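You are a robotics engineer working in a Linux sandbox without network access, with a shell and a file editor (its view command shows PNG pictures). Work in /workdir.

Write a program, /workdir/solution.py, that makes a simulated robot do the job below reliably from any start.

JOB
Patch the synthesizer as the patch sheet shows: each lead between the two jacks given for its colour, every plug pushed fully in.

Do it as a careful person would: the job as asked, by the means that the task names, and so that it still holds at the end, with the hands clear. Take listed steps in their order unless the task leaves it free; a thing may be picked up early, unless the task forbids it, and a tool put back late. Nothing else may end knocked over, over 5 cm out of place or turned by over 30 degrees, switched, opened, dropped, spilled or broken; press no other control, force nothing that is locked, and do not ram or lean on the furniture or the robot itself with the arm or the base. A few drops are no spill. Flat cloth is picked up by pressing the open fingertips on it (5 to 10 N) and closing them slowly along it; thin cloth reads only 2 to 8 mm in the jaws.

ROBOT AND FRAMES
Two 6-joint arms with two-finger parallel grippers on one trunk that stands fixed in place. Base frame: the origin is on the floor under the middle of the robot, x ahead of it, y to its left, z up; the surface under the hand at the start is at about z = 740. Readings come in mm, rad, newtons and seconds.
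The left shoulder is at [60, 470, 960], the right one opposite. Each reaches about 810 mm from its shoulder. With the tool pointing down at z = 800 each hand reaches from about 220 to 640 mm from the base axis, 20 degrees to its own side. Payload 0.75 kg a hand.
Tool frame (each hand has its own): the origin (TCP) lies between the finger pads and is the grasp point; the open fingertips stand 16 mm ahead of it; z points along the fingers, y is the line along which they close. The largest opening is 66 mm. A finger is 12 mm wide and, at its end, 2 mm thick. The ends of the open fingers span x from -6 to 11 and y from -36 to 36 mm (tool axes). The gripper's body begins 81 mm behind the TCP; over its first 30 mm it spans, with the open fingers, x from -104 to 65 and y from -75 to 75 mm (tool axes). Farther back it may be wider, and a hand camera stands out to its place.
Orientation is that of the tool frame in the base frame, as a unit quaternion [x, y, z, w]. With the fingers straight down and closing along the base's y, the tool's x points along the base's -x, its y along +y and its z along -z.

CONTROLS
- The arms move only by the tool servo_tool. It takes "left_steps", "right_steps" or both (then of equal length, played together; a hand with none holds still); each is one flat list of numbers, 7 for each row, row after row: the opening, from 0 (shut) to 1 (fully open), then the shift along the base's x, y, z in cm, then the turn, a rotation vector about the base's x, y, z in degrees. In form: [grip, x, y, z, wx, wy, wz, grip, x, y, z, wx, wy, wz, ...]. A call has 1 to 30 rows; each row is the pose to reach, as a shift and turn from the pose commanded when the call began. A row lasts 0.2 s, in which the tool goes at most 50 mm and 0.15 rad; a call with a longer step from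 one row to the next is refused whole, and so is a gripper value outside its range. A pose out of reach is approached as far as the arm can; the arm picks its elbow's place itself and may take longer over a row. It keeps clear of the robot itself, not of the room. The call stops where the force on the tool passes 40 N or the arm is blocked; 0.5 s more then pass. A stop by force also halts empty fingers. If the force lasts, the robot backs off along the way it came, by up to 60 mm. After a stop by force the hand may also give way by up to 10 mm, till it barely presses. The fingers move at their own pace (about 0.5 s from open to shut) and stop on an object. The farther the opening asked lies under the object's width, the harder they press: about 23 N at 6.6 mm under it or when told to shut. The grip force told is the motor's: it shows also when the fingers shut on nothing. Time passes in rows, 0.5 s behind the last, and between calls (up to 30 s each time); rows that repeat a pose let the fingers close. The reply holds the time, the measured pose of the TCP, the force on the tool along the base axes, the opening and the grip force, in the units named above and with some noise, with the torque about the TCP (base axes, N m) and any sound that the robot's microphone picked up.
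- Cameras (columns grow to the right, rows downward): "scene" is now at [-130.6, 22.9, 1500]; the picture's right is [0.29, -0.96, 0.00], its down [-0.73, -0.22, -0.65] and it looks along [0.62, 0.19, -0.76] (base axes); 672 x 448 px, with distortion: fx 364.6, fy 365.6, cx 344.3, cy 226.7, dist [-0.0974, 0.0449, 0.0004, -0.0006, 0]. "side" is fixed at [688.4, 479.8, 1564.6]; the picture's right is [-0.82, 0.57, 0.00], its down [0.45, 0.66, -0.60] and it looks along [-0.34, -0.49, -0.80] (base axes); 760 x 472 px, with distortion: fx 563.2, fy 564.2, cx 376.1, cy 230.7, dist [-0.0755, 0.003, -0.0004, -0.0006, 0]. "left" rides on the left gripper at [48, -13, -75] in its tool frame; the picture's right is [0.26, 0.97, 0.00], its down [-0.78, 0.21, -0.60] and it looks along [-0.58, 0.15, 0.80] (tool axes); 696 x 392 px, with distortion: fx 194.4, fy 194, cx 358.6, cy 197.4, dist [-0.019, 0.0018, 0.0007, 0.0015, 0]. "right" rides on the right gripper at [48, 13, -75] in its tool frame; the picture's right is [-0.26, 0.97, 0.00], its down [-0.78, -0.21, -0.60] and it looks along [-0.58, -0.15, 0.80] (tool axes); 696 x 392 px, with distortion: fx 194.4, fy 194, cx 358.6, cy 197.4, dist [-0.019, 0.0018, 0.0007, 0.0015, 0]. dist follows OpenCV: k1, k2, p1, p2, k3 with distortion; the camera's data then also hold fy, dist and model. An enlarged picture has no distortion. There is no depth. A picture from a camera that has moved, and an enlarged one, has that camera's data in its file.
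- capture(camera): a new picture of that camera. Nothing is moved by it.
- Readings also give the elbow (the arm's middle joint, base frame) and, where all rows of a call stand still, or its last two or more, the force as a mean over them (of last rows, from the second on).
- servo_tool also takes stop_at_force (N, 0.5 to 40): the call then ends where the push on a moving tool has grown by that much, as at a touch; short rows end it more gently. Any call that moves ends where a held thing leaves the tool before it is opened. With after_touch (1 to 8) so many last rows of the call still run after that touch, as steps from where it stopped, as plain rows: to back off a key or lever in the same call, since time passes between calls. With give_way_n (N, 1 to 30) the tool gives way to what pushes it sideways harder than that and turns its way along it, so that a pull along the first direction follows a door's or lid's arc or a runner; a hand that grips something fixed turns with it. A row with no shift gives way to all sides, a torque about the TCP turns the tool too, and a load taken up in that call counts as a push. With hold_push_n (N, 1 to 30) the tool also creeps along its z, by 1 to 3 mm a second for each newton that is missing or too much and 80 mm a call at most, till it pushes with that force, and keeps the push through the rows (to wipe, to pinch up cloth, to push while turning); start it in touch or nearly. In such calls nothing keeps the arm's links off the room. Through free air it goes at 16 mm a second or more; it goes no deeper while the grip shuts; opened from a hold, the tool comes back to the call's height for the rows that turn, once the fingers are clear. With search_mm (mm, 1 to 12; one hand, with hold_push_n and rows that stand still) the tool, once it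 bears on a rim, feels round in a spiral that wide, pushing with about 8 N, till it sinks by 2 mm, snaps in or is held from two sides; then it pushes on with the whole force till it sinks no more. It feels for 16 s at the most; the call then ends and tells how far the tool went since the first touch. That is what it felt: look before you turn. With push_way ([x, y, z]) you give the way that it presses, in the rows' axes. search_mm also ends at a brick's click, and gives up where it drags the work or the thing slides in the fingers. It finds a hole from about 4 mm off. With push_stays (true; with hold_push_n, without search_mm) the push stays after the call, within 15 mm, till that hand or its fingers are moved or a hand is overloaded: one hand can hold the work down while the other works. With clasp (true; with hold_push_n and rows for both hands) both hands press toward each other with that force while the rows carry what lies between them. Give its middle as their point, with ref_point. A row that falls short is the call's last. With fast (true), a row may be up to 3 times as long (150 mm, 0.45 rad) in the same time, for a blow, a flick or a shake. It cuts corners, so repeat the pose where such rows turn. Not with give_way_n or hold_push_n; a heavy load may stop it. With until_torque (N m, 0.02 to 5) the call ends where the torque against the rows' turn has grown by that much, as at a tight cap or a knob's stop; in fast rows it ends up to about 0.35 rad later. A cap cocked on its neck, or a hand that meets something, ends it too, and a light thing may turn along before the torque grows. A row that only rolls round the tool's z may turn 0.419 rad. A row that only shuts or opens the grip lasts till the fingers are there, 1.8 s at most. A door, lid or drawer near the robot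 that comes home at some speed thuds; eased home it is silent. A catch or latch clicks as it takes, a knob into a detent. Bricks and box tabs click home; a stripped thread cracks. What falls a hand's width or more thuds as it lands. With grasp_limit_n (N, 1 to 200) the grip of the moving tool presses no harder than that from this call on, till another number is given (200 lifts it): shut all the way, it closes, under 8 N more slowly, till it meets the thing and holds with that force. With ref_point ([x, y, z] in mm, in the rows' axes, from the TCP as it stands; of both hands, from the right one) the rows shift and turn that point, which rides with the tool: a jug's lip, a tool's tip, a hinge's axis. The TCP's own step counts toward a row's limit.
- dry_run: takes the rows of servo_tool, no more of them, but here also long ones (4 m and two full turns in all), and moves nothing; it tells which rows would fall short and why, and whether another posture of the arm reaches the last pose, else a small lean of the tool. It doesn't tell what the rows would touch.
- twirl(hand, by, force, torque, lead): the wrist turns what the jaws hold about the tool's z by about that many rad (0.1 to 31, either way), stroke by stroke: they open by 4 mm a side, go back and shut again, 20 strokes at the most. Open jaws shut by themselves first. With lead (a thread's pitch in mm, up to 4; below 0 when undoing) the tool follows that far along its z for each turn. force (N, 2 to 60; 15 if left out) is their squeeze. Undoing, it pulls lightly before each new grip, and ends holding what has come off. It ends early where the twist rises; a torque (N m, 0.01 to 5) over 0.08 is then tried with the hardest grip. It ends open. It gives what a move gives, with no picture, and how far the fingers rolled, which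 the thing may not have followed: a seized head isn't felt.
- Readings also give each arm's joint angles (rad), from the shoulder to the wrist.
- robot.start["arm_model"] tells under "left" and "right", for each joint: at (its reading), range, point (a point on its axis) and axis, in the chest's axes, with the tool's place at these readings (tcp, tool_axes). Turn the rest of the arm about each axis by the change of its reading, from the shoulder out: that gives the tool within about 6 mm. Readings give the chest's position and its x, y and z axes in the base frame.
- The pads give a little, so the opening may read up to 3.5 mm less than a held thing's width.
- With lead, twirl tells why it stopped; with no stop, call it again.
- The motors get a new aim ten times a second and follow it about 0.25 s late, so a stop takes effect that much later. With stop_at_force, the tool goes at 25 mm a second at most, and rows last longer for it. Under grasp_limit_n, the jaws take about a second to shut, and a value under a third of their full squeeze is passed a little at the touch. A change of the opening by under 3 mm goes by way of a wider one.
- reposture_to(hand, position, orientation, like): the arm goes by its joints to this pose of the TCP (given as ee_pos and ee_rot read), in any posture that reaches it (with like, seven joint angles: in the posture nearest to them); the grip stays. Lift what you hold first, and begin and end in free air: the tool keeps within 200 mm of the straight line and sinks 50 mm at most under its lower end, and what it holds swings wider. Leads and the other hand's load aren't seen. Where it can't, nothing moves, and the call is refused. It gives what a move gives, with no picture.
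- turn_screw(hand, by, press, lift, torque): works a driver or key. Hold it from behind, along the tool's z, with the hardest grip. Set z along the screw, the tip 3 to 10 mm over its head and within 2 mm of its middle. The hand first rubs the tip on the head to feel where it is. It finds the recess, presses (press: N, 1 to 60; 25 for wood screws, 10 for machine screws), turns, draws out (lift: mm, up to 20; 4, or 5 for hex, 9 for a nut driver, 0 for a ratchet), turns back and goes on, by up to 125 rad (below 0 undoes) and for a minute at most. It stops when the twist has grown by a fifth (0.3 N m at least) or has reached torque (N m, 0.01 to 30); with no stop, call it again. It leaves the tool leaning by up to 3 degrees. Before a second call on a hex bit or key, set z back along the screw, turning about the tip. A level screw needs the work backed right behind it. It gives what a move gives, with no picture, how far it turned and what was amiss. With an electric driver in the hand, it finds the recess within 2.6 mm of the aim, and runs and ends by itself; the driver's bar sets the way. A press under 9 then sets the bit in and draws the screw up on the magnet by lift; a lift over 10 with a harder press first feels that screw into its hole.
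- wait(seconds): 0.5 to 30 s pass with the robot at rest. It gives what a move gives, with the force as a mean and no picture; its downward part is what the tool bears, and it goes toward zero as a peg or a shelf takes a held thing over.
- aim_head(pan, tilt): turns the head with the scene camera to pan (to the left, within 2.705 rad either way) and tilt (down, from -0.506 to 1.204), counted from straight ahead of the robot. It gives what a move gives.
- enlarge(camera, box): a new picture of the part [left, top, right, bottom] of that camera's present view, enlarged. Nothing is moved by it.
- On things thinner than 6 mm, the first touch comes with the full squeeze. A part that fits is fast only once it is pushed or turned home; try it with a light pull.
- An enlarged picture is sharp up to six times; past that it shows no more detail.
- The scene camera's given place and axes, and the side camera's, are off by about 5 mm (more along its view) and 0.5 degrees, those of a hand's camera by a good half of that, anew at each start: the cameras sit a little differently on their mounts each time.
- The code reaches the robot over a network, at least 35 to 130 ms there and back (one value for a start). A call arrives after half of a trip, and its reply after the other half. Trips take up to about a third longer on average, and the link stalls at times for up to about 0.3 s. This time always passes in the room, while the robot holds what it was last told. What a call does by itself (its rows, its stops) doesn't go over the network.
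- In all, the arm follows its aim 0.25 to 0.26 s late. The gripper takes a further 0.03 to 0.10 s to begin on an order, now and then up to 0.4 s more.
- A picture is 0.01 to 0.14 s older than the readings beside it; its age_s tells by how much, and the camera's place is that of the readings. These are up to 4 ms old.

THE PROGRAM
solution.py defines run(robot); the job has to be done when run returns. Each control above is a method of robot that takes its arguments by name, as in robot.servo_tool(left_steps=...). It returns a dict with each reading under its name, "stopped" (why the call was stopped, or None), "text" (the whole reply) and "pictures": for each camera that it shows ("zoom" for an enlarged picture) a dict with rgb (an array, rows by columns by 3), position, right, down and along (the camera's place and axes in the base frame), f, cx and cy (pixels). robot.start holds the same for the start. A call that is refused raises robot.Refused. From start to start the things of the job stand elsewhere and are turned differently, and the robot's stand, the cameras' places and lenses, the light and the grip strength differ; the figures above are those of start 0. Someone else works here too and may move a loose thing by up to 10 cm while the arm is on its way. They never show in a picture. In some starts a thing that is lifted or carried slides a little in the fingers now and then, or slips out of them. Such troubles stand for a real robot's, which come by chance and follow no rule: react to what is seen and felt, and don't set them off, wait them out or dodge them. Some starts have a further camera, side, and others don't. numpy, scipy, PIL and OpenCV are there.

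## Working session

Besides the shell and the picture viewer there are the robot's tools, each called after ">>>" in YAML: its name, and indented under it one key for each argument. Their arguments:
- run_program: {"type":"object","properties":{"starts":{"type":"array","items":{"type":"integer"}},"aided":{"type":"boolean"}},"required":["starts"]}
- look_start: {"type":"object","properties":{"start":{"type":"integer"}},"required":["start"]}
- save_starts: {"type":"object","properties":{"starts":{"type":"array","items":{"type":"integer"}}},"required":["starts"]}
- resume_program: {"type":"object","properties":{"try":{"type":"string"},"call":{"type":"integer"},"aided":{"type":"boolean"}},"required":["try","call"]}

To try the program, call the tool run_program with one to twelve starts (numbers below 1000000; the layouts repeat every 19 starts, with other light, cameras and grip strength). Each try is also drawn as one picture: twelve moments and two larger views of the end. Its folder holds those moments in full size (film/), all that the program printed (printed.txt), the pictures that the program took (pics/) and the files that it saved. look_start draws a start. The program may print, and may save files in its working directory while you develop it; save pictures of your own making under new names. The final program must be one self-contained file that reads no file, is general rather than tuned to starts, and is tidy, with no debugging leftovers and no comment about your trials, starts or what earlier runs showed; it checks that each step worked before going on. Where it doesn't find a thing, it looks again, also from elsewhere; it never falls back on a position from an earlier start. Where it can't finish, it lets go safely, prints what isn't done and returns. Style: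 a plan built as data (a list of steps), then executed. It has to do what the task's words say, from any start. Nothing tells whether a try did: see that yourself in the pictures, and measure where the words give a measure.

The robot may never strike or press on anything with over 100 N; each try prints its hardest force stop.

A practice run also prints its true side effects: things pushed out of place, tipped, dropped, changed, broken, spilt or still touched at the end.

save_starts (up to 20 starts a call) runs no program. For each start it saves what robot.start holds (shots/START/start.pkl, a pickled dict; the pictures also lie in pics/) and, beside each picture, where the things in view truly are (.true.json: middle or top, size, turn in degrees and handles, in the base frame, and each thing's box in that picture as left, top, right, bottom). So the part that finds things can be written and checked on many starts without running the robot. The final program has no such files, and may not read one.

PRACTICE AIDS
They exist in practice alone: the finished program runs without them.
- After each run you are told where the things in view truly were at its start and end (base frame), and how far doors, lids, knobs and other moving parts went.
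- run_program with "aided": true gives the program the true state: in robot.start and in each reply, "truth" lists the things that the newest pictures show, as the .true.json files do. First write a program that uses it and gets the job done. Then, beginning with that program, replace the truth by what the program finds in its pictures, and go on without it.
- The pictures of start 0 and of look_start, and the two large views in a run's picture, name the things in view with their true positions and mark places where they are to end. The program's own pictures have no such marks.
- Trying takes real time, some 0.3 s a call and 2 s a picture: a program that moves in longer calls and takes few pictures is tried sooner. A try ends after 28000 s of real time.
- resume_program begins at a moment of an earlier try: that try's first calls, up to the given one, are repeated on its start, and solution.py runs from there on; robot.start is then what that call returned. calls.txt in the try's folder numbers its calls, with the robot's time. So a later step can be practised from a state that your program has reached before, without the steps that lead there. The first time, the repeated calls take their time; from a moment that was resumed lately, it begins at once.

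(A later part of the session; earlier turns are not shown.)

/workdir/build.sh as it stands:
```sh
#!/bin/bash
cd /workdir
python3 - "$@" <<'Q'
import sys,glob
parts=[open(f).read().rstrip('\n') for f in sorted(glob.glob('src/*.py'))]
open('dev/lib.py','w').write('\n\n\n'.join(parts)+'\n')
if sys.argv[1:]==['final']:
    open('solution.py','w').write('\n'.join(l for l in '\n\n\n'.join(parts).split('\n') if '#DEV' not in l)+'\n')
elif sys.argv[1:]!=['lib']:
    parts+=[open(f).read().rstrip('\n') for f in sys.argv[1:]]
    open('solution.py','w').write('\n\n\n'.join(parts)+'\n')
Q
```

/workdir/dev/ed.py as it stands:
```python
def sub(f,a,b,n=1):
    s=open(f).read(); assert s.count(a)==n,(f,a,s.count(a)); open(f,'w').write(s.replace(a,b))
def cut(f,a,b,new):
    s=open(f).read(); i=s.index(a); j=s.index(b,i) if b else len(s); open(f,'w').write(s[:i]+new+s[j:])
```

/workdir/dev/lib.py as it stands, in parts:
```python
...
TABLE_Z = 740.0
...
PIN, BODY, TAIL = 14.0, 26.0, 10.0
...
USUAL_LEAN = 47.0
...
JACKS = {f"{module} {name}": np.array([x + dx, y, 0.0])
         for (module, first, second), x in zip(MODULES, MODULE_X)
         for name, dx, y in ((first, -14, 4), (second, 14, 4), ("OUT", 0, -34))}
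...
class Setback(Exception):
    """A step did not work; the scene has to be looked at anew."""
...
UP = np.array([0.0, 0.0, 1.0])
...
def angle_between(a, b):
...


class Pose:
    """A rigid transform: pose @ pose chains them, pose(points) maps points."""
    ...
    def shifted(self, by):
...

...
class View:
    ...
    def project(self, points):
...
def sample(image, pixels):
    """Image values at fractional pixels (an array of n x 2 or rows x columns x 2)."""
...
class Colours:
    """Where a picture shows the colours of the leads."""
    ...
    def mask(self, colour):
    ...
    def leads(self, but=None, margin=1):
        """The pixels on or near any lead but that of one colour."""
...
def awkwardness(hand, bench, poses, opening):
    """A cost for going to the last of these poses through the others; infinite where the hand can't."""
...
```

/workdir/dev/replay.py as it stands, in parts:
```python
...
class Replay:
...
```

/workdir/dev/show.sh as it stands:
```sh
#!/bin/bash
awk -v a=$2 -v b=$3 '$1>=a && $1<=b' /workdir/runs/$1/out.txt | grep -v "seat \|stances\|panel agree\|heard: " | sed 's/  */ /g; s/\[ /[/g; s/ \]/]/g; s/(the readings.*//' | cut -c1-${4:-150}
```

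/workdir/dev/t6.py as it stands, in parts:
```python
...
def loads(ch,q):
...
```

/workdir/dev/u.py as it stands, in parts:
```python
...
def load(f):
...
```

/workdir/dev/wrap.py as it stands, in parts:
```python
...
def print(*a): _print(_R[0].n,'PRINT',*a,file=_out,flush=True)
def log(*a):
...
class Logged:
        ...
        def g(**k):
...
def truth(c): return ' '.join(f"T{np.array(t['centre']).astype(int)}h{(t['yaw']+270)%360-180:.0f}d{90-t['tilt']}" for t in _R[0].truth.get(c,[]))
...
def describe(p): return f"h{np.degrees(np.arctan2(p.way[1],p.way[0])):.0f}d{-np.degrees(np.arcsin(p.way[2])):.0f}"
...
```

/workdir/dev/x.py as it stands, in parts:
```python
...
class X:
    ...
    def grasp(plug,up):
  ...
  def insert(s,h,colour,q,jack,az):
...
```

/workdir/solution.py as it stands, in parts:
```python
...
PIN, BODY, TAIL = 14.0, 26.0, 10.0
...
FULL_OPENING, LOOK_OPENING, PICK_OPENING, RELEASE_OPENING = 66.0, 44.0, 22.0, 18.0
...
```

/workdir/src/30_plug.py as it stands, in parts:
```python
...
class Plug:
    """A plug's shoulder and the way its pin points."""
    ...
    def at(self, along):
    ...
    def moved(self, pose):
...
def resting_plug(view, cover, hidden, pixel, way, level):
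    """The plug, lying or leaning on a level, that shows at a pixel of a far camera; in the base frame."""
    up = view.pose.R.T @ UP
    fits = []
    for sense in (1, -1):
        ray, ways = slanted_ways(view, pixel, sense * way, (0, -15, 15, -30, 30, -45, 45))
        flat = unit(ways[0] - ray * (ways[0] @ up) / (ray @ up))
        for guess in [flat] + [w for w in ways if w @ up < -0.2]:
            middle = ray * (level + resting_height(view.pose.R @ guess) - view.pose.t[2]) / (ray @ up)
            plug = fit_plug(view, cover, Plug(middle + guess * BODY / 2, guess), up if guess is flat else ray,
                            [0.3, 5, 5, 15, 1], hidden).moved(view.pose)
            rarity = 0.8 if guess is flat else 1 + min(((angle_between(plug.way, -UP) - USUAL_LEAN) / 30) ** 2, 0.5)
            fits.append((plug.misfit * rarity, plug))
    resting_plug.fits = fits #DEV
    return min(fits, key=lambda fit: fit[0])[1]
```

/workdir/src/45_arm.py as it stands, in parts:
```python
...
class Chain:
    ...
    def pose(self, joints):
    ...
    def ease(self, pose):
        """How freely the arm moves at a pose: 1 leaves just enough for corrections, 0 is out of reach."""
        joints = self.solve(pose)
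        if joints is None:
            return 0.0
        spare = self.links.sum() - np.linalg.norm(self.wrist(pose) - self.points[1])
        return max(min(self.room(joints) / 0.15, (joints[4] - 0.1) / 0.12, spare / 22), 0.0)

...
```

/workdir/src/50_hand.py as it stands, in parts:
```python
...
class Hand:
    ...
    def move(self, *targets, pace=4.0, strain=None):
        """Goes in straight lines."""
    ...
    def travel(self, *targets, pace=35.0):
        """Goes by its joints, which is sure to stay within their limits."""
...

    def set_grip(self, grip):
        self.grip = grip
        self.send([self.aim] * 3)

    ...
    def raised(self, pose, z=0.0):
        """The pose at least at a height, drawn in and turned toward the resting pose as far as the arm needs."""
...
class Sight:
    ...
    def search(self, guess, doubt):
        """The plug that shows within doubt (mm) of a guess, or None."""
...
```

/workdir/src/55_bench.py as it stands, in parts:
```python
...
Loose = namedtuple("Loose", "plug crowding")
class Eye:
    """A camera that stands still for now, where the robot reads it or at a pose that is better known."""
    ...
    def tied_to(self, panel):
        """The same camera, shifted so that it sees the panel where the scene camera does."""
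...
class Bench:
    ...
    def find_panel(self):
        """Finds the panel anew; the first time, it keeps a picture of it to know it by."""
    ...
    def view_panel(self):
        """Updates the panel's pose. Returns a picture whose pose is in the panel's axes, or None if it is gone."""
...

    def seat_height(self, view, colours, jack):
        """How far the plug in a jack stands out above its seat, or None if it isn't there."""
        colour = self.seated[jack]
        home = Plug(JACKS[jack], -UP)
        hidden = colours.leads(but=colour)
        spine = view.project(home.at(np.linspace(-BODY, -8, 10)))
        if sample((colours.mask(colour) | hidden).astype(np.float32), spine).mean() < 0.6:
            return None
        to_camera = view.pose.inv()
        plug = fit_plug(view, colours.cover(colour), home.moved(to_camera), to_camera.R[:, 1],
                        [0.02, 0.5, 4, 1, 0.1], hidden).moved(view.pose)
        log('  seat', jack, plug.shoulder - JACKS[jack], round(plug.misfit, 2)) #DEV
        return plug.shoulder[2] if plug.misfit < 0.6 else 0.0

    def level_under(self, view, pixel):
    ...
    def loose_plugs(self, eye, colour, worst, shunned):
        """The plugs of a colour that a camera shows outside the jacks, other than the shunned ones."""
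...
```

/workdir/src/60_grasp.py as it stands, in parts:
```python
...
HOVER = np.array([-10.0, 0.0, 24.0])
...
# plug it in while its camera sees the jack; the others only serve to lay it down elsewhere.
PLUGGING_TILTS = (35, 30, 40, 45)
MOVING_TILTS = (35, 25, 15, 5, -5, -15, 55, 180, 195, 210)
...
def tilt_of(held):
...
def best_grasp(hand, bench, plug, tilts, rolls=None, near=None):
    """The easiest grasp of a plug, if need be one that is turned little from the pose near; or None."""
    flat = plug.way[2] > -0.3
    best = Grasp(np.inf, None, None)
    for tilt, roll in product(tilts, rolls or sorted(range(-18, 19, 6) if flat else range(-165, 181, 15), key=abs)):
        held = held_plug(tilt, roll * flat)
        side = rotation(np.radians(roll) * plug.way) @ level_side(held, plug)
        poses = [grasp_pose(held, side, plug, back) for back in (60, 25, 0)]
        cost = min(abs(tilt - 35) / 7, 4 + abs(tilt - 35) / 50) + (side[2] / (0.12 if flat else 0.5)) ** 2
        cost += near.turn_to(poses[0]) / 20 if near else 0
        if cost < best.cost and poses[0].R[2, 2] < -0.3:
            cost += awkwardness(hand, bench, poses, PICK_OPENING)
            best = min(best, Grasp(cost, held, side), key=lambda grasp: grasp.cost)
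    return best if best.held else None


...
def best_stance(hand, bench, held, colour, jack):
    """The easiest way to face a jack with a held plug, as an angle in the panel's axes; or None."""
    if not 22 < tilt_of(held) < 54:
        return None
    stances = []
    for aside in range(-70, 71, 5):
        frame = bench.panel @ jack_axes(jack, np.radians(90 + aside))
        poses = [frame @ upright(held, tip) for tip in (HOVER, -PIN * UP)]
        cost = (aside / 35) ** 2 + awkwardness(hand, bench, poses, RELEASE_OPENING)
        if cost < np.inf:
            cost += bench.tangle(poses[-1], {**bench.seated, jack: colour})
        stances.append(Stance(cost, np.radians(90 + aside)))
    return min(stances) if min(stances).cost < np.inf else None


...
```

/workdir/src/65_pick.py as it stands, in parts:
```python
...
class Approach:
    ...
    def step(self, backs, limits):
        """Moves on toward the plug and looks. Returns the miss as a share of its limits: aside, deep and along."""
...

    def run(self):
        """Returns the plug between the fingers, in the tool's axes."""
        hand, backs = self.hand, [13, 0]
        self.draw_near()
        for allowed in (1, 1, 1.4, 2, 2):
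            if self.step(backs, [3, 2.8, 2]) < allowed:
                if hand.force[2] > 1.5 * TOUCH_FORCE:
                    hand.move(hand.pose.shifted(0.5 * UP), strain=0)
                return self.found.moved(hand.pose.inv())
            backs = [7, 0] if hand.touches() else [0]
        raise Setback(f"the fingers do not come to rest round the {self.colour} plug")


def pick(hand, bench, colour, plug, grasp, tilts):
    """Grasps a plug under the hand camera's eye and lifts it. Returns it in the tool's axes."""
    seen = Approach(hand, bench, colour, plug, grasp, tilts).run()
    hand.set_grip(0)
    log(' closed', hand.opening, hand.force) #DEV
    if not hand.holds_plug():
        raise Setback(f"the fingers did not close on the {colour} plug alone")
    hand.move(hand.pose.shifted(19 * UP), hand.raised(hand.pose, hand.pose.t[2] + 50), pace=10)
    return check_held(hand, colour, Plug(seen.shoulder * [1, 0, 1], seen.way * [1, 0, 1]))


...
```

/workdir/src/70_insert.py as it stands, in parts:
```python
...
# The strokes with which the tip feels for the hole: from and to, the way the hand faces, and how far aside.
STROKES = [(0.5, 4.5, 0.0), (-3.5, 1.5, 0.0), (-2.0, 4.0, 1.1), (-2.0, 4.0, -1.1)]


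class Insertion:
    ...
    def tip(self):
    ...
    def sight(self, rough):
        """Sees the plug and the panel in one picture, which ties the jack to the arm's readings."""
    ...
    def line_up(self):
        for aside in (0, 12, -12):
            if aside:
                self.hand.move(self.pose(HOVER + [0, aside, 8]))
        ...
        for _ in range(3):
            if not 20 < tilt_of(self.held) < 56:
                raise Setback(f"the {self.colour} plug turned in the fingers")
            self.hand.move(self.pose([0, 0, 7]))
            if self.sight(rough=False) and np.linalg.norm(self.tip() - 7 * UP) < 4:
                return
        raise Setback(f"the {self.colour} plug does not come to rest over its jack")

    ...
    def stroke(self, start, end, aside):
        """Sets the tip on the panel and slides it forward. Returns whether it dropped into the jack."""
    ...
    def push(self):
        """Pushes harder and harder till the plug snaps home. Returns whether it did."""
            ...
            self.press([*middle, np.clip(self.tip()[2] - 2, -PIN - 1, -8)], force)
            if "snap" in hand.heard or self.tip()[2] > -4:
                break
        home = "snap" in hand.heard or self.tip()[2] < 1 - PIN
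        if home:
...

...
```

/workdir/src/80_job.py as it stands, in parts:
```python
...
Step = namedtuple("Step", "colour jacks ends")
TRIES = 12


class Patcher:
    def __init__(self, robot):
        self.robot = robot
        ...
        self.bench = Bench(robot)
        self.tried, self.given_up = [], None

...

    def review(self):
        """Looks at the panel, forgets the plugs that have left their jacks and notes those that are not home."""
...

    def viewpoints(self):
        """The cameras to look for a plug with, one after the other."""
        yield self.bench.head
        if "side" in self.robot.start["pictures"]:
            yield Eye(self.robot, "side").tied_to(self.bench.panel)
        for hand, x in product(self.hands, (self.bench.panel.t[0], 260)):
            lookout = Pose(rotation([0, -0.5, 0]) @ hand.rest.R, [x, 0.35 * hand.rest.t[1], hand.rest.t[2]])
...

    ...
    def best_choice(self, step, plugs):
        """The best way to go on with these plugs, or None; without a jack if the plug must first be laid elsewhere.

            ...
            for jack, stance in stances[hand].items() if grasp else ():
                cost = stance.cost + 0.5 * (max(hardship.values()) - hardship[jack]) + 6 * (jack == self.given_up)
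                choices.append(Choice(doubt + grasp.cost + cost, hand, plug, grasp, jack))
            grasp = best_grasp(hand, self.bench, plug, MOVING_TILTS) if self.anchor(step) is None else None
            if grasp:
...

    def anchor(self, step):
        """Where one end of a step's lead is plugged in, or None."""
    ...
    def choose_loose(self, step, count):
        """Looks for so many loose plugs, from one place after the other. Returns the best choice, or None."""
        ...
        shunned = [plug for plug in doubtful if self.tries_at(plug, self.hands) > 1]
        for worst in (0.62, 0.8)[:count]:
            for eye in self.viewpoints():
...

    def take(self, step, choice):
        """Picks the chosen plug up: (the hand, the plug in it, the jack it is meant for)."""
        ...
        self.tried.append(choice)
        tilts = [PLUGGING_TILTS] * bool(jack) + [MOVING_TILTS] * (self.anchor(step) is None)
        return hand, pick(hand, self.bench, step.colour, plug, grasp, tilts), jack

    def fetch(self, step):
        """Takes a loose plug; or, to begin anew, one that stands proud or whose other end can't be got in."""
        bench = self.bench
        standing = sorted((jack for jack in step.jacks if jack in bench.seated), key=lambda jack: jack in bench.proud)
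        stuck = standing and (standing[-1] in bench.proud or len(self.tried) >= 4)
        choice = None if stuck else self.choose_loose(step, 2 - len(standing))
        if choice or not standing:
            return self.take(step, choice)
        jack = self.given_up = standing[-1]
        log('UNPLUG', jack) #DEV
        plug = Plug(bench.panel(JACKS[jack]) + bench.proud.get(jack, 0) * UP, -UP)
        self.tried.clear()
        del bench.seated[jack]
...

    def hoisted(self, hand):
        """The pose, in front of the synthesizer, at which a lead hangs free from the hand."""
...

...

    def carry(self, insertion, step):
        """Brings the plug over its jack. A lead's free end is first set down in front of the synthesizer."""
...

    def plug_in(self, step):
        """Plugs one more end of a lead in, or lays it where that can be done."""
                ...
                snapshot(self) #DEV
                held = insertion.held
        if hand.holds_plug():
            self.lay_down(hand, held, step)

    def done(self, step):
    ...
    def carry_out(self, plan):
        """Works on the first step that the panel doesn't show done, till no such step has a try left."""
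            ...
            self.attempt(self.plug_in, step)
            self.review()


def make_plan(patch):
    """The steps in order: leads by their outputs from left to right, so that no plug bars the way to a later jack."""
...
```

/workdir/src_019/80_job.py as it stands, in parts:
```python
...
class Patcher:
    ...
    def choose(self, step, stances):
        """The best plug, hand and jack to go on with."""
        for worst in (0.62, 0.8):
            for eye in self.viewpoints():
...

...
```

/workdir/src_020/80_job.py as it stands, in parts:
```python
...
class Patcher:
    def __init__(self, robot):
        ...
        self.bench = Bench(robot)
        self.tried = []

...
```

```bash
cd /workdir && ls runs/021_start17/c3[0-2]*.jpg runs/020_start4/c4[7-9]*.jpg | tr '\n' ' '; dev/show.sh 020_start4 440 476 130 | grep "STEP\|choice\| tip "
```

```text
runs/020_start4/c472.jpg runs/020_start4/c474.jpg runs/020_start4/c489.jpg runs/020_start4/c491.jpg runs/021_start17/c301.jpg runs/021_start17/c303.jpg runs/021_start17/c305.jpg runs/021_start17/c321.jpg runs/021_start17/c323.jpg 451 held [-0.6 -0.4 3.5] tip [29.4 -0.4 15.7] tilt 0.8 0.1 fit 0.21 0.24 w 9.6
458 STEP Step(colour='yellow', jacks=('FILTER OUT', 'AMP IN'), ends=1) real 997 robot 667.8 at 17:00:09
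460 choice right [358.5 -57.3 744.9] h-54d1 tilt 30 [-0.8 -0.6 0.] 2.3 FILTER OUT
469 held [-1.3 -0.2 1.2] tip [24.4 0.2 28.3] tilt 31.7 0.7 fit 0.12 0.12 w 10.0
472 held [-1.4 -0.1 1.7] tip [24.1 -0.2 29.] tilt 32.2 -0.1 fit 0.3 0.29 w 9.9
472 tip [-10.1 -2.1 21.2] -> [-9.3 0.8 22.6] T[357 -78 752]h-35d27 T[417 -123 840]h165d87
474 held [-1.4 -0.1 1.7] tip [24.3 0.1 28.6] tilt 31.4 0.4 fit 0.21 0.21 w 9.9
474 tip [-0.7 0.2 5.] -> [-0.7 -1.6 3.5] T[355 -77 752]h-28d27 T[427 -128 821]h162d89
```

```bash
cd /workdir && python3 mont.py v/a.jpg 2 1.0 runs/020_start4/c489.jpg runs/020_start4/c491.jpg runs/021_start17/c321.jpg runs/021_start17/c323.jpg; python3 -c "
import cv2; a=cv2.imread('/workdir/v/a.jpg'); print(a.shape)"
```

```text
(780, 1392, 3)
```

View /workdir/v/a.jpg

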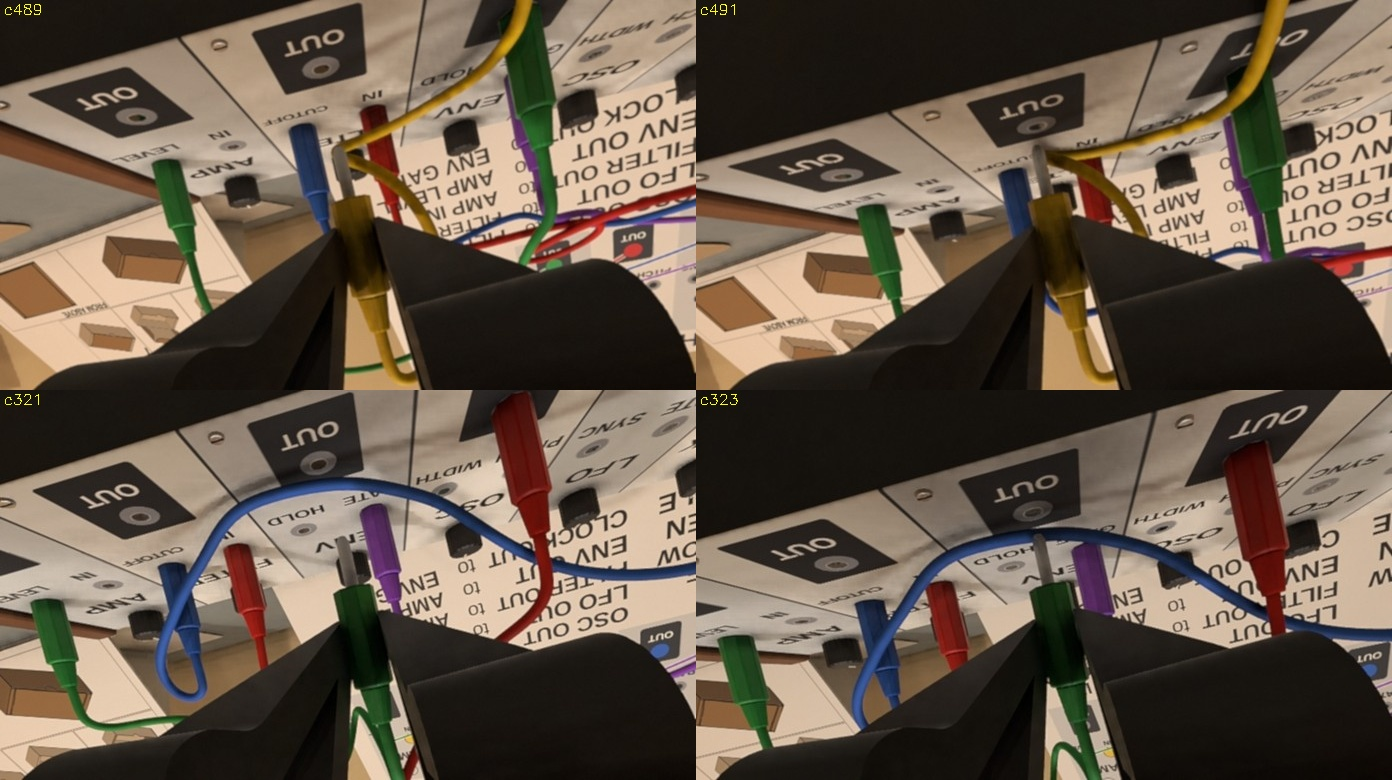

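```bash
cd /workdir && cp -r src src_021 && python3 - <<'E'
import sys; sys.path.insert(0,'dev')
from ed import *
# wrist margin
sub('src/45_arm.py',"(joints[4] - 0.1) / 0.12","(joints[4] - 0.1) / 0.19")
# wider grasps
sub('src/60_grasp.py',"PLUGGING_TILTS = (35, 30, 40, 45)","PLUGGING_TILTS = (35, 30, 40, 45, 25, 20)")
sub('src/60_grasp.py',"flat = plug.way[2] > -0.3","flat = plug.way[2] > -0.2")
sub('src/60_grasp.py',"if not 22 < tilt_of(held) < 54:","if not 14 < tilt_of(held) < 54:")
sub('src/30_plug.py',"""            rarity = 0.8 if guess is flat else 1 + min(((angle_between(plug.way, -UP) - USUAL_LEAN) / 30) ** 2, 0.5)
""","""            steeper = max(USUAL_LEAN - angle_between(plug.way, -UP), 0)
            rarity = 0.9 if guess is flat else 1 + min((steeper / 30) ** 2, 0.5)
""")
# insertion
sub('src/70_insert.py',"""            if not 20 < tilt_of(self.held) < 56:
                raise Setback(f"the {self.colour} plug turned in the fingers")
            self.hand.move(self.pose([0, 0, 7]))
            if self.sight(rough=False) and np.linalg.norm(self.tip() - 7 * UP) < 4:
""","""            if not 12 < tilt_of(self.held) < 56:
                raise Setback(f"the {self.colour} plug turned in the fingers")
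            over = (7 + 1.7 * max(22 - tilt_of(self.held), 0)) * UP
            self.hand.move(self.pose(over))
            if self.sight(rough=False) and np.linalg.norm(self.tip() - over) < 4:
""")
sub('src/70_insert.py',"""            if "snap" in hand.heard or self.tip()[2] > -4:
                break
""","""            if "snap" in hand.heard or self.tip()[2] > -4 or np.linalg.norm(self.tip()[:2] - middle) > 3:
                break
""")
cut('src/70_insert.py',"    def run(self):",None,'''    def rake(self):
        """Sweeps the pin over the panel, away from the jack, to clear cables from under the plug's shoulder."""
        for x, y in RAKES:
            self.hand.move(*map(self.pose, [(0, 0, 3), (x / 4, y / 4, 0), (x, y, -0.5)]), pace=3)
            log('  rake', self.tip(), self.hand.force) #DEV
            self.hand.move(self.pose([x, y, 8]), self.pose([0, 0, 8]))

    def run(self):
        for _ in range(3):
            self.line_up()
            sunk = any(self.stroke(*stroke) for stroke in STROKES)
            if sunk and self.push():
                return
            self.hand.lift(10 - self.tip()[2])
            if sunk:
                self.rake()
            self.hand.move(self.pose(HOVER))
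        raise Setback(f"the {self.colour} plug does not go into its jack")
''')
sub('src/70_insert.py',"(-2.0, 4.0, -1.1)]\n","(-2.0, 4.0, -1.1)]\nRAKES = [(18, 0), (-14, 0)]\n")
# lift with a check
sub('src/50_hand.py',"""    def set_grip(self, grip):""","""    def lift(self, height):
        \"\"\"Goes straight up by a little, which makes a light pull; gives way if what it holds is fast.\"\"\"
        start = self.pose
        self.move(start.shifted(height * UP), pace=7)
        log('  lift', round(self.pose.t[2] - start.t[2] - height, 1), self.force) #DEV
        if self.pose.t[2] < start.t[2] + height - 11:
            self.offset = np.zeros(6)
            self.move(start, strain=0)
            raise Setback(f"the plug in the {self.name} hand does not come up")

    def set_grip(self, grip):""")
sub('src/65_pick.py',"""    hand.move(hand.pose.shifted(19 * UP), hand.raised(hand.pose, hand.pose.t[2] + 50), pace=10)
""","""    hand.lift(20)
    hand.move(hand.raised(hand.pose, hand.pose.t[2] + 30), pace=10)
""")
# job
f='src/80_job.py'
sub(f,"TRIES = 12\n","""TRIES = 12

# Where a lead's free end is set down, one place after the other: toward its jack, and along the panel's y.
LANDINGS = [(35, -178), (0, -175), (50, -200), (-30, -190)]
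""")
sub(f,"self.tried, self.given_up = [], None","self.tried = []")
cut(f,"    def review(self):","    def viewpoints",'''    def review(self, plan):
        """Looks at the panel and notes which of the plan's jacks hold their plug, and where it is not home."""
        bench = self.bench
        view = bench.view_panel() or bench.find_panel()
        colours, wanted = Colours(view.rgb), {jack: step.colour for step in plan for jack in step.jacks}
        heights = {jack: bench.seat_height(view, colours, jack, colour) for jack, colour in wanted.items()}
        before = set(bench.seated) #DEV
        bench.seated = {jack: wanted[jack] for jack in wanted if heights[jack] is not None}
        bench.proud = {jack: heights[jack] for jack in bench.seated if heights[jack] > 1.9}
        log('GONE', before ^ set(bench.seated), bench.proud) if bench.proud or before != set(bench.seated) else None #DEV

    def far_eyes(self):
        yield self.bench.head
        if "side" in self.robot.start["pictures"]:
            yield Eye(self.robot, "side").tied_to(self.bench.panel)

''')
sub(f,'''        """The cameras to look for a plug with, one after the other."""
        yield self.bench.head
        if "side" in self.robot.start["pictures"]:
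            yield Eye(self.robot, "side").tied_to(self.bench.panel)
''','''        """The cameras to look for a plug with, one after the other."""
        yield from self.far_eyes()
''')
sub(f," + 6 * (jack == self.given_up)","")
sub(f,"grasp = best_grasp(hand, self.bench, plug, MOVING_TILTS) if self.anchor(step) is None else None","grasp = best_grasp(hand, self.bench, plug, MOVING_TILTS)")
sub(f,"[MOVING_TILTS] * (self.anchor(step) is None)","[MOVING_TILTS]")
sub(f,"for worst in (0.62, 0.8)[:count]:","for worst in (0.62, 0.8):")
cut(f,"    def fetch(self, step):","    def hoisted",'''    def fetch(self, step):
        """Takes a plug that stands proud of its jack, else a loose one."""
        bench = self.bench
        for jack in step.jacks:
            if jack in bench.proud:
                log('UNPLUG', jack) #DEV
                del bench.seated[jack]
                plug = Plug(bench.panel(JACKS[jack]) + bench.proud[jack] * UP, -UP)
                return self.take(step, self.best_choice(step, [Loose(plug, 0)]))
        return self.take(step, self.choose_loose(step, len(set(step.jacks) - set(bench.seated))))

''')
cut(f,"    def carry(self, insertion, step):","    def plug_in",'''    def free_end_lies_badly(self, insertion, step):
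        """Whether the lead's other plug shows in a place where it can't be taken straight to its jack."""
        bench = self.bench
        bench.seated[insertion.jack] = step.colour
        try:
            for eye in self.far_eyes():
                plugs = bench.loose_plugs(eye, step.colour, 0.55, [insertion.held.moved(insertion.hand.pose)])
                if plugs:
                    choice = self.best_choice(step, plugs)
                    log(' LANDED', eye.camera, plugs[0].plug.at(-11), describe(plugs[0].plug), round(float(plugs[0].crowding), 2), choice and (choice.jack, round(choice.grasp.cost, 1), round(choice.cost, 1)), truth(step.colour)) #DEV
                    return not (choice and choice.jack and choice.grasp.cost < 7)
            log(' LANDED unseen', truth(step.colour)) #DEV
            return False
        finally:
            del bench.seated[insertion.jack]

    def carry(self, insertion, step):
        """Brings the plug over its jack. On the way, a lead's free end is set down in front of the synthesizer."""
        hand, x = insertion.hand, JACKS[insertion.jack][0]
        hover, near = insertion.pose(HOVER), hand.raised(insertion.pose(HOVER + [-35, 0, 15]))
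        if self.anchor(step) is not None:
            hand.travel(hand.raised(hand.pose.toward(near, 0.3), near.t[2]), near, hover, pace=20)
            return
        toward, way_up = np.sign(np.mean([JACKS[jack][0] for jack in step.jacks]) - x), [self.hoisted(hand)]
        for aside, y in LANDINGS:
            over = hand.raised(Pose(hover.R, self.bench.panel([x + toward * aside, y, 0])), TABLE_Z + 300)
            way_down = [hand.raised(over.shifted(-70 * UP)), near]
            hand.travel(*way_up, over, over, over, *way_down, hover, pace=20)
            if not self.free_end_lies_badly(insertion, step):
                return
            way_up = [*way_down[::-1], over]

''')
sub(f,"self.review()","self.review(plan)")
cut('src/55_bench.py',"    def seat_height(","        to_camera =",'''    def seat_height(self, view, colours, jack, colour):
        """How far the plug in a jack stands out above its seat, or None if it isn't there.

        A plug that is known to have gone in may be hidden by others; any other has to show clearly.
        """
        home, known = Plug(JACKS[jack], -UP), jack in self.seated
        hidden = colours.leads(but=colour)
        spine = view.project(home.at(np.linspace(-BODY, -8, 10)))
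        if sample((colours.mask(colour) | hidden & known).astype(np.float32), spine).mean() < 0.6:
            return None
''')
sub('src/55_bench.py',"        return plug.shoulder[2] if plug.misfit < 0.6 else 0.0\n","""        if plug.misfit < 0.6:
            return plug.shoulder[2]
        return 0.0 if known else None
""")
E
grep -h " seat " runs/02[01]_*/out.txt | python3 -c "
import sys,re,numpy as np
r=[]
for l in sys.stdin:
    m=re.search(r'seat (\w+ \w+) \[(.*)\] (\S+)',l); v=[float(x) for x in m[2].split()]; r.append((m[1],v[2],float(m[3])))
for j in sorted({x[0] for x in r}):
    a=np.array([x[1:] for x in r if x[0]==j]); g=a[a[:,1]<0.6]
    print(j,len(a),'clear',len(g),np.round(np.percentile(g[:,0],[0,1,50,99,100]),1),'>1.9:',(g[:,0]>1.9).sum(),np.round(g[g[:,0]>1.5],2).tolist()[:6])
"
```

```text
AMP IN 22 clear 22 [-1.1 -1.1 -0.7 -0.2 -0.2] >1.9: 0 []
AMP LEVEL 96 clear 96 [-0.8 -0.7 -0.5  0.   0. ] >1.9: 0 []
CLOCK OUT 279 clear 270 [0.  0.  0.3 0.6 0.6] >1.9: 0 []
ENV GATE 291 clear 267 [-8.  -1.  -0.6  0.1  0.8] >1.9: 0 []
ENV OUT 82 clear 78 [-0.8 -0.6  0.4  2.8  3. ] >1.9: 3 [[2.8, 0.46], [2.6, 0.46], [3.0, 0.48]]
FILTER CUTOFF 230 clear 198 [-11.7  -0.9  -0.6  -0.3   0. ] >1.9: 0 []
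FILTER IN 167 clear 150 [-11.2  -1.   -0.6  -0.2  -0.2] >1.9: 0 []
FILTER OUT 48 clear 48 [-0.1 -0.1  0.2  0.7  0.7] >1.9: 0 []
LFO OUT 234 clear 234 [-2.6 -0.1  0.3  0.8  0.9] >1.9: 0 []
OSC OUT 185 clear 185 [-4.8  0.1  0.4  1.1  1.1] >1.9: 0 []
```

```bash
cd /workdir && python3 - <<'E'
import sys; sys.path.insert(0,'dev')
from ed import *
sub('src/55_bench.py',"        if plug.misfit < 0.6:\n            return plug.shoulder[2]","        if plug.misfit < 0.6 and -2 < plug.shoulder[2] < PIN:\n            return plug.shoulder[2]")
sub('src/50_hand.py',"which makes a light pull; gives way if what it holds is fast.","which makes a light pull; lets go if what it holds is fast.")
sub('src/50_hand.py',"""            self.move(start, strain=0)
""","""            self.move(start, strain=0)
            self.set_grip(RELEASE_OPENING)
""")
sub('src/80_job.py',"""                held = insertion.held
""","""                held = insertion.held
                if insertion.tip()[2] < -3:
                    hand.lift(20)
""")
E
cat > dev/resume.py <<'E'
# usage: python3 dev/resume.py 021_start17 289 [cap]   (at a STEP line) -> builds solution.py
import sys,pickle,base64,zlib,subprocess
sys.path.insert(0,'dev')
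from replay import *
R='runs/'+sys.argv[1]; K=int(sys.argv[2]); cap=int(sys.argv[3]) if len(sys.argv)>3 else 620
r=Replay(R); b=r.bench
vec=lambda s:np.array([float(x) for x in s.split()])
st=dict(start=r.patcher.robot.start,picture=b.picture,panel=(b.panel.R,b.panel.t),diagram=(b.diagram.R,b.diagram.t),cal={},aim={})
for l in r.out:
    m=re.match(r'\d+ drift (\w+) \[(.*?)\] \[(.*?)\]',l)
    if m: st['cal'][m[1]]=(vec(m[2]),np.radians(vec(m[3])))
for n,name,aim,*_ in pickle.load(open(R+'/aims.pkl','rb')):
    if n<=K: st['aim'][name]=aim
st['seated']=[re.search(r'seat (\w+ \w+)',l)[1] for l in r.out if l.startswith(f'{K} ') and ' seat ' in l]
print(st['seated'])
blob=base64.b85encode(zlib.compress(pickle.dumps(st))).decode()
open('dev/state_blob.py','w').write(f'''import base64,zlib
CAP={cap}
_ST=pickle.loads(zlib.decompress(base64.b85decode("""{blob}""")))
def _run(robot):
    now=robot.wait(seconds=0.5); robot.start=_ST['start']; p=Patcher(robot); b=p.bench
    patch={{'red':('OSC OUT','FILTER IN'),'blue':('LFO OUT','FILTER CUTOFF'),'yellow':('FILTER OUT','AMP IN'),'green':('ENV OUT','AMP LEVEL'),'purple':('ENV GATE','CLOCK OUT')}}
    for h in p.hands:
        c=h.chain; c.shift,c.error[3:]=_ST['cal'][h.name]; c.points,c.tool=c.points+c.shift,c.tool.shifted(c.shift)
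        h.take(now); h.aim,h.aim_known,h.grip=_ST['aim'][h.name],True,RELEASE_OPENING
    b.panel,b.diagram,b.picture,b.head=Pose(*_ST['panel']),Pose(*_ST['diagram']),_ST['picture'],Eye(robot,'scene')
    b.seated={{j:c for c in patch for j in patch[c] if j in _ST['seated']}}
    plan=make_plan(patch); p.review(plan); p.carry_out(plan); print('done',b.seated,b.proud)
''')
subprocess.run(['./build.sh','dev/wrap.py','dev/state_blob.py'])
E
./build.sh lib && python3 dev/resume.py 021_start17 289 75 && ls -la solution.py; sed -n 287,291p runs/021_start17/calls.txt | cut -c1-100
```

```text
['ENV GATE', 'CLOCK OUT', 'FILTER CUTOFF', 'LFO OUT', 'OSC OUT', 'FILTER IN', 'AMP LEVEL']
-rw-r--r-- 1 agent agent 5523847 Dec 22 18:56 solution.py
287 433.8 s servo_tool
288 439.0 s servo_tool
289 439.0 s enlarge
290 440.4 s enlarge
291 441.0 s enlarge
```

>>> resume_program:
  try: "021_start17"
  call: 289
  aided: true

```text
start 17: the program ran to its end; ended at 539 s after 75 calls; force stops 0; side effects: sy green a is still touched; picture: runs/022_start17/film.png
truly, at the start (base frame, mm): red patch lead middle [413.0, 98.0, 742.0]; red plug middle [386.0, 188.0, 745.0], turned 3.0 degrees; red plug middle [430.0, 191.0, 745.0], turned 3.0 degrees; blue patch lead middle [240.0, 41.0, 742.0]; blue plug middle [230.0, 135.0, 745.0], turned -7.0 degrees; blue plug middle [273.0, 129.0, 745.0], turned -7.0 degrees; yellow patch lead middle [329.0, -104.0, 742.0]; yellow plug middle [373.0, -187.0, 745.0], turned -165.0 degrees; yellow plug middle [331.0, -198.0, 745.0], turned -165.0 degrees; green patch lead middle [474.0, -287.0, 742.0]; green plug middle [412.0, -358.0, 745.0], turned 125.0 degrees; green plug middle [387.0, -322.0, 745.0], turned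 125.0 degrees; purple patch lead middle [236.0, -121.0, 742.0]; purple plug middle [264.0, -211.0, 745.0], turned -176.0 degrees; purple plug middle [220.0, -214.0, 745.0], turned -176.0 degrees; amp knob middle [523.0, -208.0, 799.0], turned to 135.0 degrees (shut 0.0, open 270.0)
truly, at the end (base frame, mm): red patch lead middle [485.0, -90.0, 881.0]; red plug middle [461.0, -31.0, 803.0], turned 53.0 degrees; red plug middle [486.0, -133.0, 803.0], turned 8.0 degrees; blue patch lead middle [467.0, -84.0, 822.0]; blue plug middle [469.0, 24.0, 803.0], turned 111.0 degrees; blue plug middle [482.0, -161.0, 803.0], turned 75.0 degrees; yellow patch lead middle [329.0, -104.0, 742.0]; yellow plug middle [374.0, -187.0, 746.0], turned -164.0 degrees; yellow plug middle [331.0, -198.0, 745.0], turned -165.0 degrees; green patch lead middle [492.0, -143.0, 880.0]; green plug middle [455.0, -84.0, 828.0], turned -141.0 degrees; green plug middle [475.0, -217.0, 803.0], turned 84.0 degrees; purple patch lead middle [523.0, 5.0, 866.0]; purple plug middle [493.0, -78.0, 803.0], turned 87.0 degrees; purple plug middle [477.0, 80.0, 803.0], turned 64.0 degrees; synthesizer middle [491.0, -63.0, 767.0], turned -98.0 degrees
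truly, parts that move: amp knob turns from 0 (shut) to 270 (open) degrees: 135 at the start, 135 to 135 on the way, 135 at the end; lfo knob turns from 0 (shut) to 270 (open) degrees: 135 at the start, 135 to 135 on the way, 135 at the end; filter knob turns from 0 (shut) to 270 (open) degrees: 135 at the start, 135 to 135 on the way, 135 at the end; brown mailer left inner wall turns from 90 (shut) to 0 (open) degrees: 0 at the start, 0 to 0.1 on the way, 0.1 at the end; envelope knob turns from 0 (shut) to 270 (open) degrees: 135 at the start, 135 to 135 on the way, 135 at the end; clock knob turns from 0 (shut) to 270 (open) degrees: 135 at the start, 135 to 135 on the way, 135 at the end; brown mailer left wall top turns from 90 (shut) to 0 (open) degrees: -0 at the start, -0 to -0 on the way, -0 at the end
```

```bash
cd /workdir; ls runs | tail -2; dev/show.sh 022_start17 10 80 120 | grep -v "held\|agree\| 2.5 ->\|lower\| 7 ->\| 12 ->\| 16 ->\| 24 ->"; ls runs/022_start17/*.jpg | tr '\n' ' ' | sed 's/runs.022_start17.//g'
```

```text
021_start9
022_start17
10 back 20 miss [1. -2.1 3.] tilt 43.4 -1.1 fit 0.15 F [0.1 0.6 1.] z 760.1
10 regrasp False h-162d49 35 [-0.1 1. -0.2] 0.7 8
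12 back 20 miss [-1.1 0.4 1.9] tilt 39.5 -0.6 fit 0.14 F [3.2 3.3 -2.1] z 759.7
14 back 0 miss [1. -0. -1.5] tilt 29.6 1.0 fit 0.17 F [-3.1 -2.6 1.1] z 760.0
15 closed 9.6 [-2. -2.9 0.5]
16 lift -0.1 [0.2 0.5 -2.]
20 tip [-9.9 -0.7 22.1] -> [-9.8 -0.6 21.8] T[443 -86 839]h-51d89 T[475 -217 803]h172d89
22 tip [0.1 0.4 7.2] -> [0.2 0.3 7.2] T[453 -86 824]h-51d89 T[475 -217 803]h172d89
25 press [0.7 -0.5 -2.] 0.5 -> [1. -0.6 -0.9] [-0.2 -0.8 3.] 
27 press [2.2 0.1 -8.] 2 -> [2.2 -0.2 -6.9] [-2.3 -1.9 4.5] 
31 press [2.2 -0.2 -12.8] 20 -> [2.6 0.5 -10.9] [-6.5 -4.2 23.4] 
33 press [2.2 -0.2 -13.3] 28 -> [2.5 0.3 -11.3] [-5.6 -3.9 29.4] 
35 lift -0.1 [1.5 3.5 -2.7]
36 rake [17.9 0.1 0.1] [-2.3 -2.8 2.]
38 rake [-13.2 -0. -0.] [2.2 3.9 -3.4]
41 tip [-8.9 0.7 25.3] -> [-9. 1.1 25.2] T[444 -85 842]h-52d88 T[475 -217 803]h173d90
43 tip [-0.7 0. 6.4] -> [-0.3 -0.2 5.9] T[452 -87 823]h-51d89 T[475 -217 803]h173d90
46 press [0.2 0.3 -2.] 0.5 -> [1. -0.3 -1.6] [-0.6 -3.2 2.5] 
47 press [1. -0.3 -8.] 2 -> [2. 0.2 -6.4] [0. -0.8 3.2] 
51 press [2. 0.2 -13.2] 20 -> [2.3 0.2 -11.5] [-3.8 -1.7 20.8] 
53 press [2. 0.2 -13.8] 28 -> [2.4 0.6 -11.8] [-5.3 -3.2 29.] 
55 lift 1.3 [1.8 3.1 -1.9]
56 rake [16.6 0. -0.5] [-2.7 -2.8 2.7]
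58 rake [-13.5 0.7 -0.9] [1.1 2.5 -2.8]
61 tip [-11.1 0.5 22.9] -> [-11.1 0.9 23.7] T[441 -85 841]h-51d89 T[475 -217 803]h173d90
63 tip [-0.2 0.2 6.7] -> [-0.4 -0.2 6.2] T[452 -87 823]h-52d89 T[475 -217 803]h173d90
66 press [0.2 0.3 -2.] 0.5 -> [1. 0.3 -1.6] [-0.3 -1.6 0.9] 
67 press [1. 0.3 -8.] 2 -> [1.3 0.2 -7.9] [-1.4 -3.7 3.8] 
71 press [1.3 0.2 -14.2] 20 -> [1.8 0.5 -12.4] [-3.8 -1.8 23.5] 
73 press [1.3 0.2 -14.3] 28 -> [1.7 0.4 -12.4] [-3.1 -3. 28.3] 
75 lift -0.7 [1.9 3.2 -2.9]
75 CAPPED
75 END real 184 cpu 18
c002.jpg c003.jpg c004.jpg c005.jpg c006.jpg c008.jpg c010.jpg c012.jpg c014.jpg c018.jpg c020.jpg c022.jpg c041.jpg c043.jpg c061.jpg c063.jpg 
```

```bash
cd /workdir && python3 mont.py v/a.jpg 2 0.9 runs/022_start17/c003.jpg runs/022_start17/c020.jpg runs/022_start17/c041.jpg runs/022_start17/c061.jpg
```

```text
(no output)
```

View /workdir/v/a.jpg

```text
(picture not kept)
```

```bash
cd /workdir && python3 - <<'E'
import sys; sys.path.insert(0,'dev')
from ed import *
f='src/70_insert.py'
sub(f,"RAKES = [(18, 0), (-14, 0)]\n","""
# The sweeps that clear the jack of cables, one after each failed push: from and to, the way the hand faces.
SWEEPS = [(14, -36), (-12, 24), (14, -36)]
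""")
cut(f,"    def rake(self):",None,'''    def sweep(self, start, end):
        """Draws the pin across the jack, as far as the hand has room, to take cables from under the plug."""
        hand = self.hand
        way = [x for x in np.linspace(start, end, 11)
               if awkwardness(hand, self.bench, [self.pose([x, 0, 0])], RELEASE_OPENING) < np.inf]
        if way:
            hand.move(*map(self.pose, [(way[0], 0, 12), (way[0], 0, 0), (way[-1], 0, 0), (way[-1], 0, 15)]))
            log('  sweep', way[0], way[-1], self.tip(), self.hand.force) #DEV

    def run(self):
        for sweep in SWEEPS:
            self.line_up()
            sunk = any(self.stroke(*stroke) for stroke in STROKES)
            if sunk and self.push():
                return
            self.hand.lift(10 - self.tip()[2])
            if sunk:
                self.sweep(*sweep)
            self.hand.move(self.pose(HOVER))
        raise Setback(f"the {self.colour} plug does not go into its jack")
''')
E
./build.sh lib && python3 dev/resume.py 021_start17 289 60; cat dev/t38.py | head -30; python3 dev/t38.py 2>&1 | tail -30 | cut -c1-200
```

```text
['ENV GATE', 'CLOCK OUT', 'FILTER CUTOFF', 'LFO OUT', 'OSC OUT', 'FILTER IN', 'AMP LEVEL']
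import pickle,glob,re,sys,numpy as np
for d in sorted(sum((glob.glob(f'runs/{n}_start*') for n in sys.argv[1:]),[])):
    L={n:r for n,_,_,r in pickle.load(open(d+'/log.pkl','rb'))}
    out=open(d+'/out.txt').read().split('\n'); step='--'; low={}
    for l in out:
        if ' STEP ' in l: m=re.search(r"colour='(\w).*ends=(\d)",l); step=m[1]+m[2]
        if 'panel agree' in l:
            T=L[int(l.split()[0])].get('truth') or []
            for col in ('purple','blue','red','green','yellow'):
                pl=sorted([np.array(t['centre']) for t in T if t['name']==col+' plug' and 800<t['centre'][2]<810],key=lambda p:-p[1]); ld=[t for t in T if t['name']==col+' patch lead']
                if len(pl)==2 and ld:
                    u=(pl[1]-pl[0]); u/=np.linalg.norm(u); p=ld[0]['centre']-pl[0]; y=np.cross(u,p)[2]; z=p[2]+11
                    v=low.setdefault(col[0],[])
                    if not v or np.hypot(v[-1][1]-y,v[-1][2]-z)>15: v.append((step,y,z))
    print(d[5:].replace('start',''),' | '.join(' '.join(f'{s}:{y:.0f},{z:.0f}' for s,y,z in v) for c,v in low.items() if c!='y'))
```

>>> resume_program:
  try: "021_start17"
  call: 289
  aided: true

```text
start 17: the program ran to its end; ended at 521 s after 60 calls; force stops 0; side effects: none; picture: runs/023_start17/film.png
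truly, at the start (base frame, mm): red patch lead middle [413.0, 98.0, 742.0]; red plug middle [386.0, 188.0, 745.0], turned 3.0 degrees; red plug middle [430.0, 191.0, 745.0], turned 3.0 degrees; blue patch lead middle [240.0, 41.0, 742.0]; blue plug middle [230.0, 135.0, 745.0], turned -7.0 degrees; blue plug middle [273.0, 129.0, 745.0], turned -7.0 degrees; yellow patch lead middle [329.0, -104.0, 742.0]; yellow plug middle [373.0, -187.0, 745.0], turned -165.0 degrees; yellow plug middle [331.0, -198.0, 745.0], turned -165.0 degrees; green patch lead middle [474.0, -287.0, 742.0]; green plug middle [412.0, -358.0, 745.0], turned 125.0 degrees; green plug middle [387.0, -322.0, 745.0], turned 125.0 degrees; purple patch lead middle [236.0, -121.0, 742.0]; purple plug middle [264.0, -211.0, 745.0], turned -176.0 degrees; purple plug middle [220.0, -214.0, 745.0], turned -176.0 degrees; amp knob middle [523.0, -208.0, 799.0], turned to 135.0 degrees (shut 0.0, open 270.0)
truly, at the end (base frame, mm): red patch lead middle [493.0, -87.0, 878.0]; red plug middle [461.0, -31.0, 803.0], turned 53.0 degrees; red plug middle [486.0, -133.0, 803.0], turned 8.0 degrees; blue patch lead middle [464.0, -84.0, 821.0]; blue plug middle [469.0, 24.0, 803.0], turned 111.0 degrees; blue plug middle [482.0, -161.0, 803.0], turned 75.0 degrees; yellow patch lead middle [329.0, -104.0, 742.0]; yellow plug middle [374.0, -187.0, 746.0], turned -164.0 degrees; yellow plug middle [331.0, -198.0, 745.0], turned -165.0 degrees; green patch lead middle [489.0, -138.0, 867.0]; green plug middle [454.0, -87.0, 803.0], turned -142.0 degrees; green plug middle [475.0, -217.0, 803.0], turned 83.0 degrees; purple patch lead middle [523.0, 5.0, 866.0]; purple plug middle [493.0, -78.0, 803.0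], turned 87.0 degrees; purple plug middle [477.0, 80.0, 803.0], turned 64.0 degrees; amp knob middle [518.0, -208.0, 799.0], turned to 135.0 degrees (shut 0.0, open 270.0)
truly, parts that move: amp knob turns from 0 (shut) to 270 (open) degrees: 135 at the start, 135 to 135 on the way, 135 at the end; filter knob turns from 0 (shut) to 270 (open) degrees: 135 at the start, 135 to 135 on the way, 135 at the end
```

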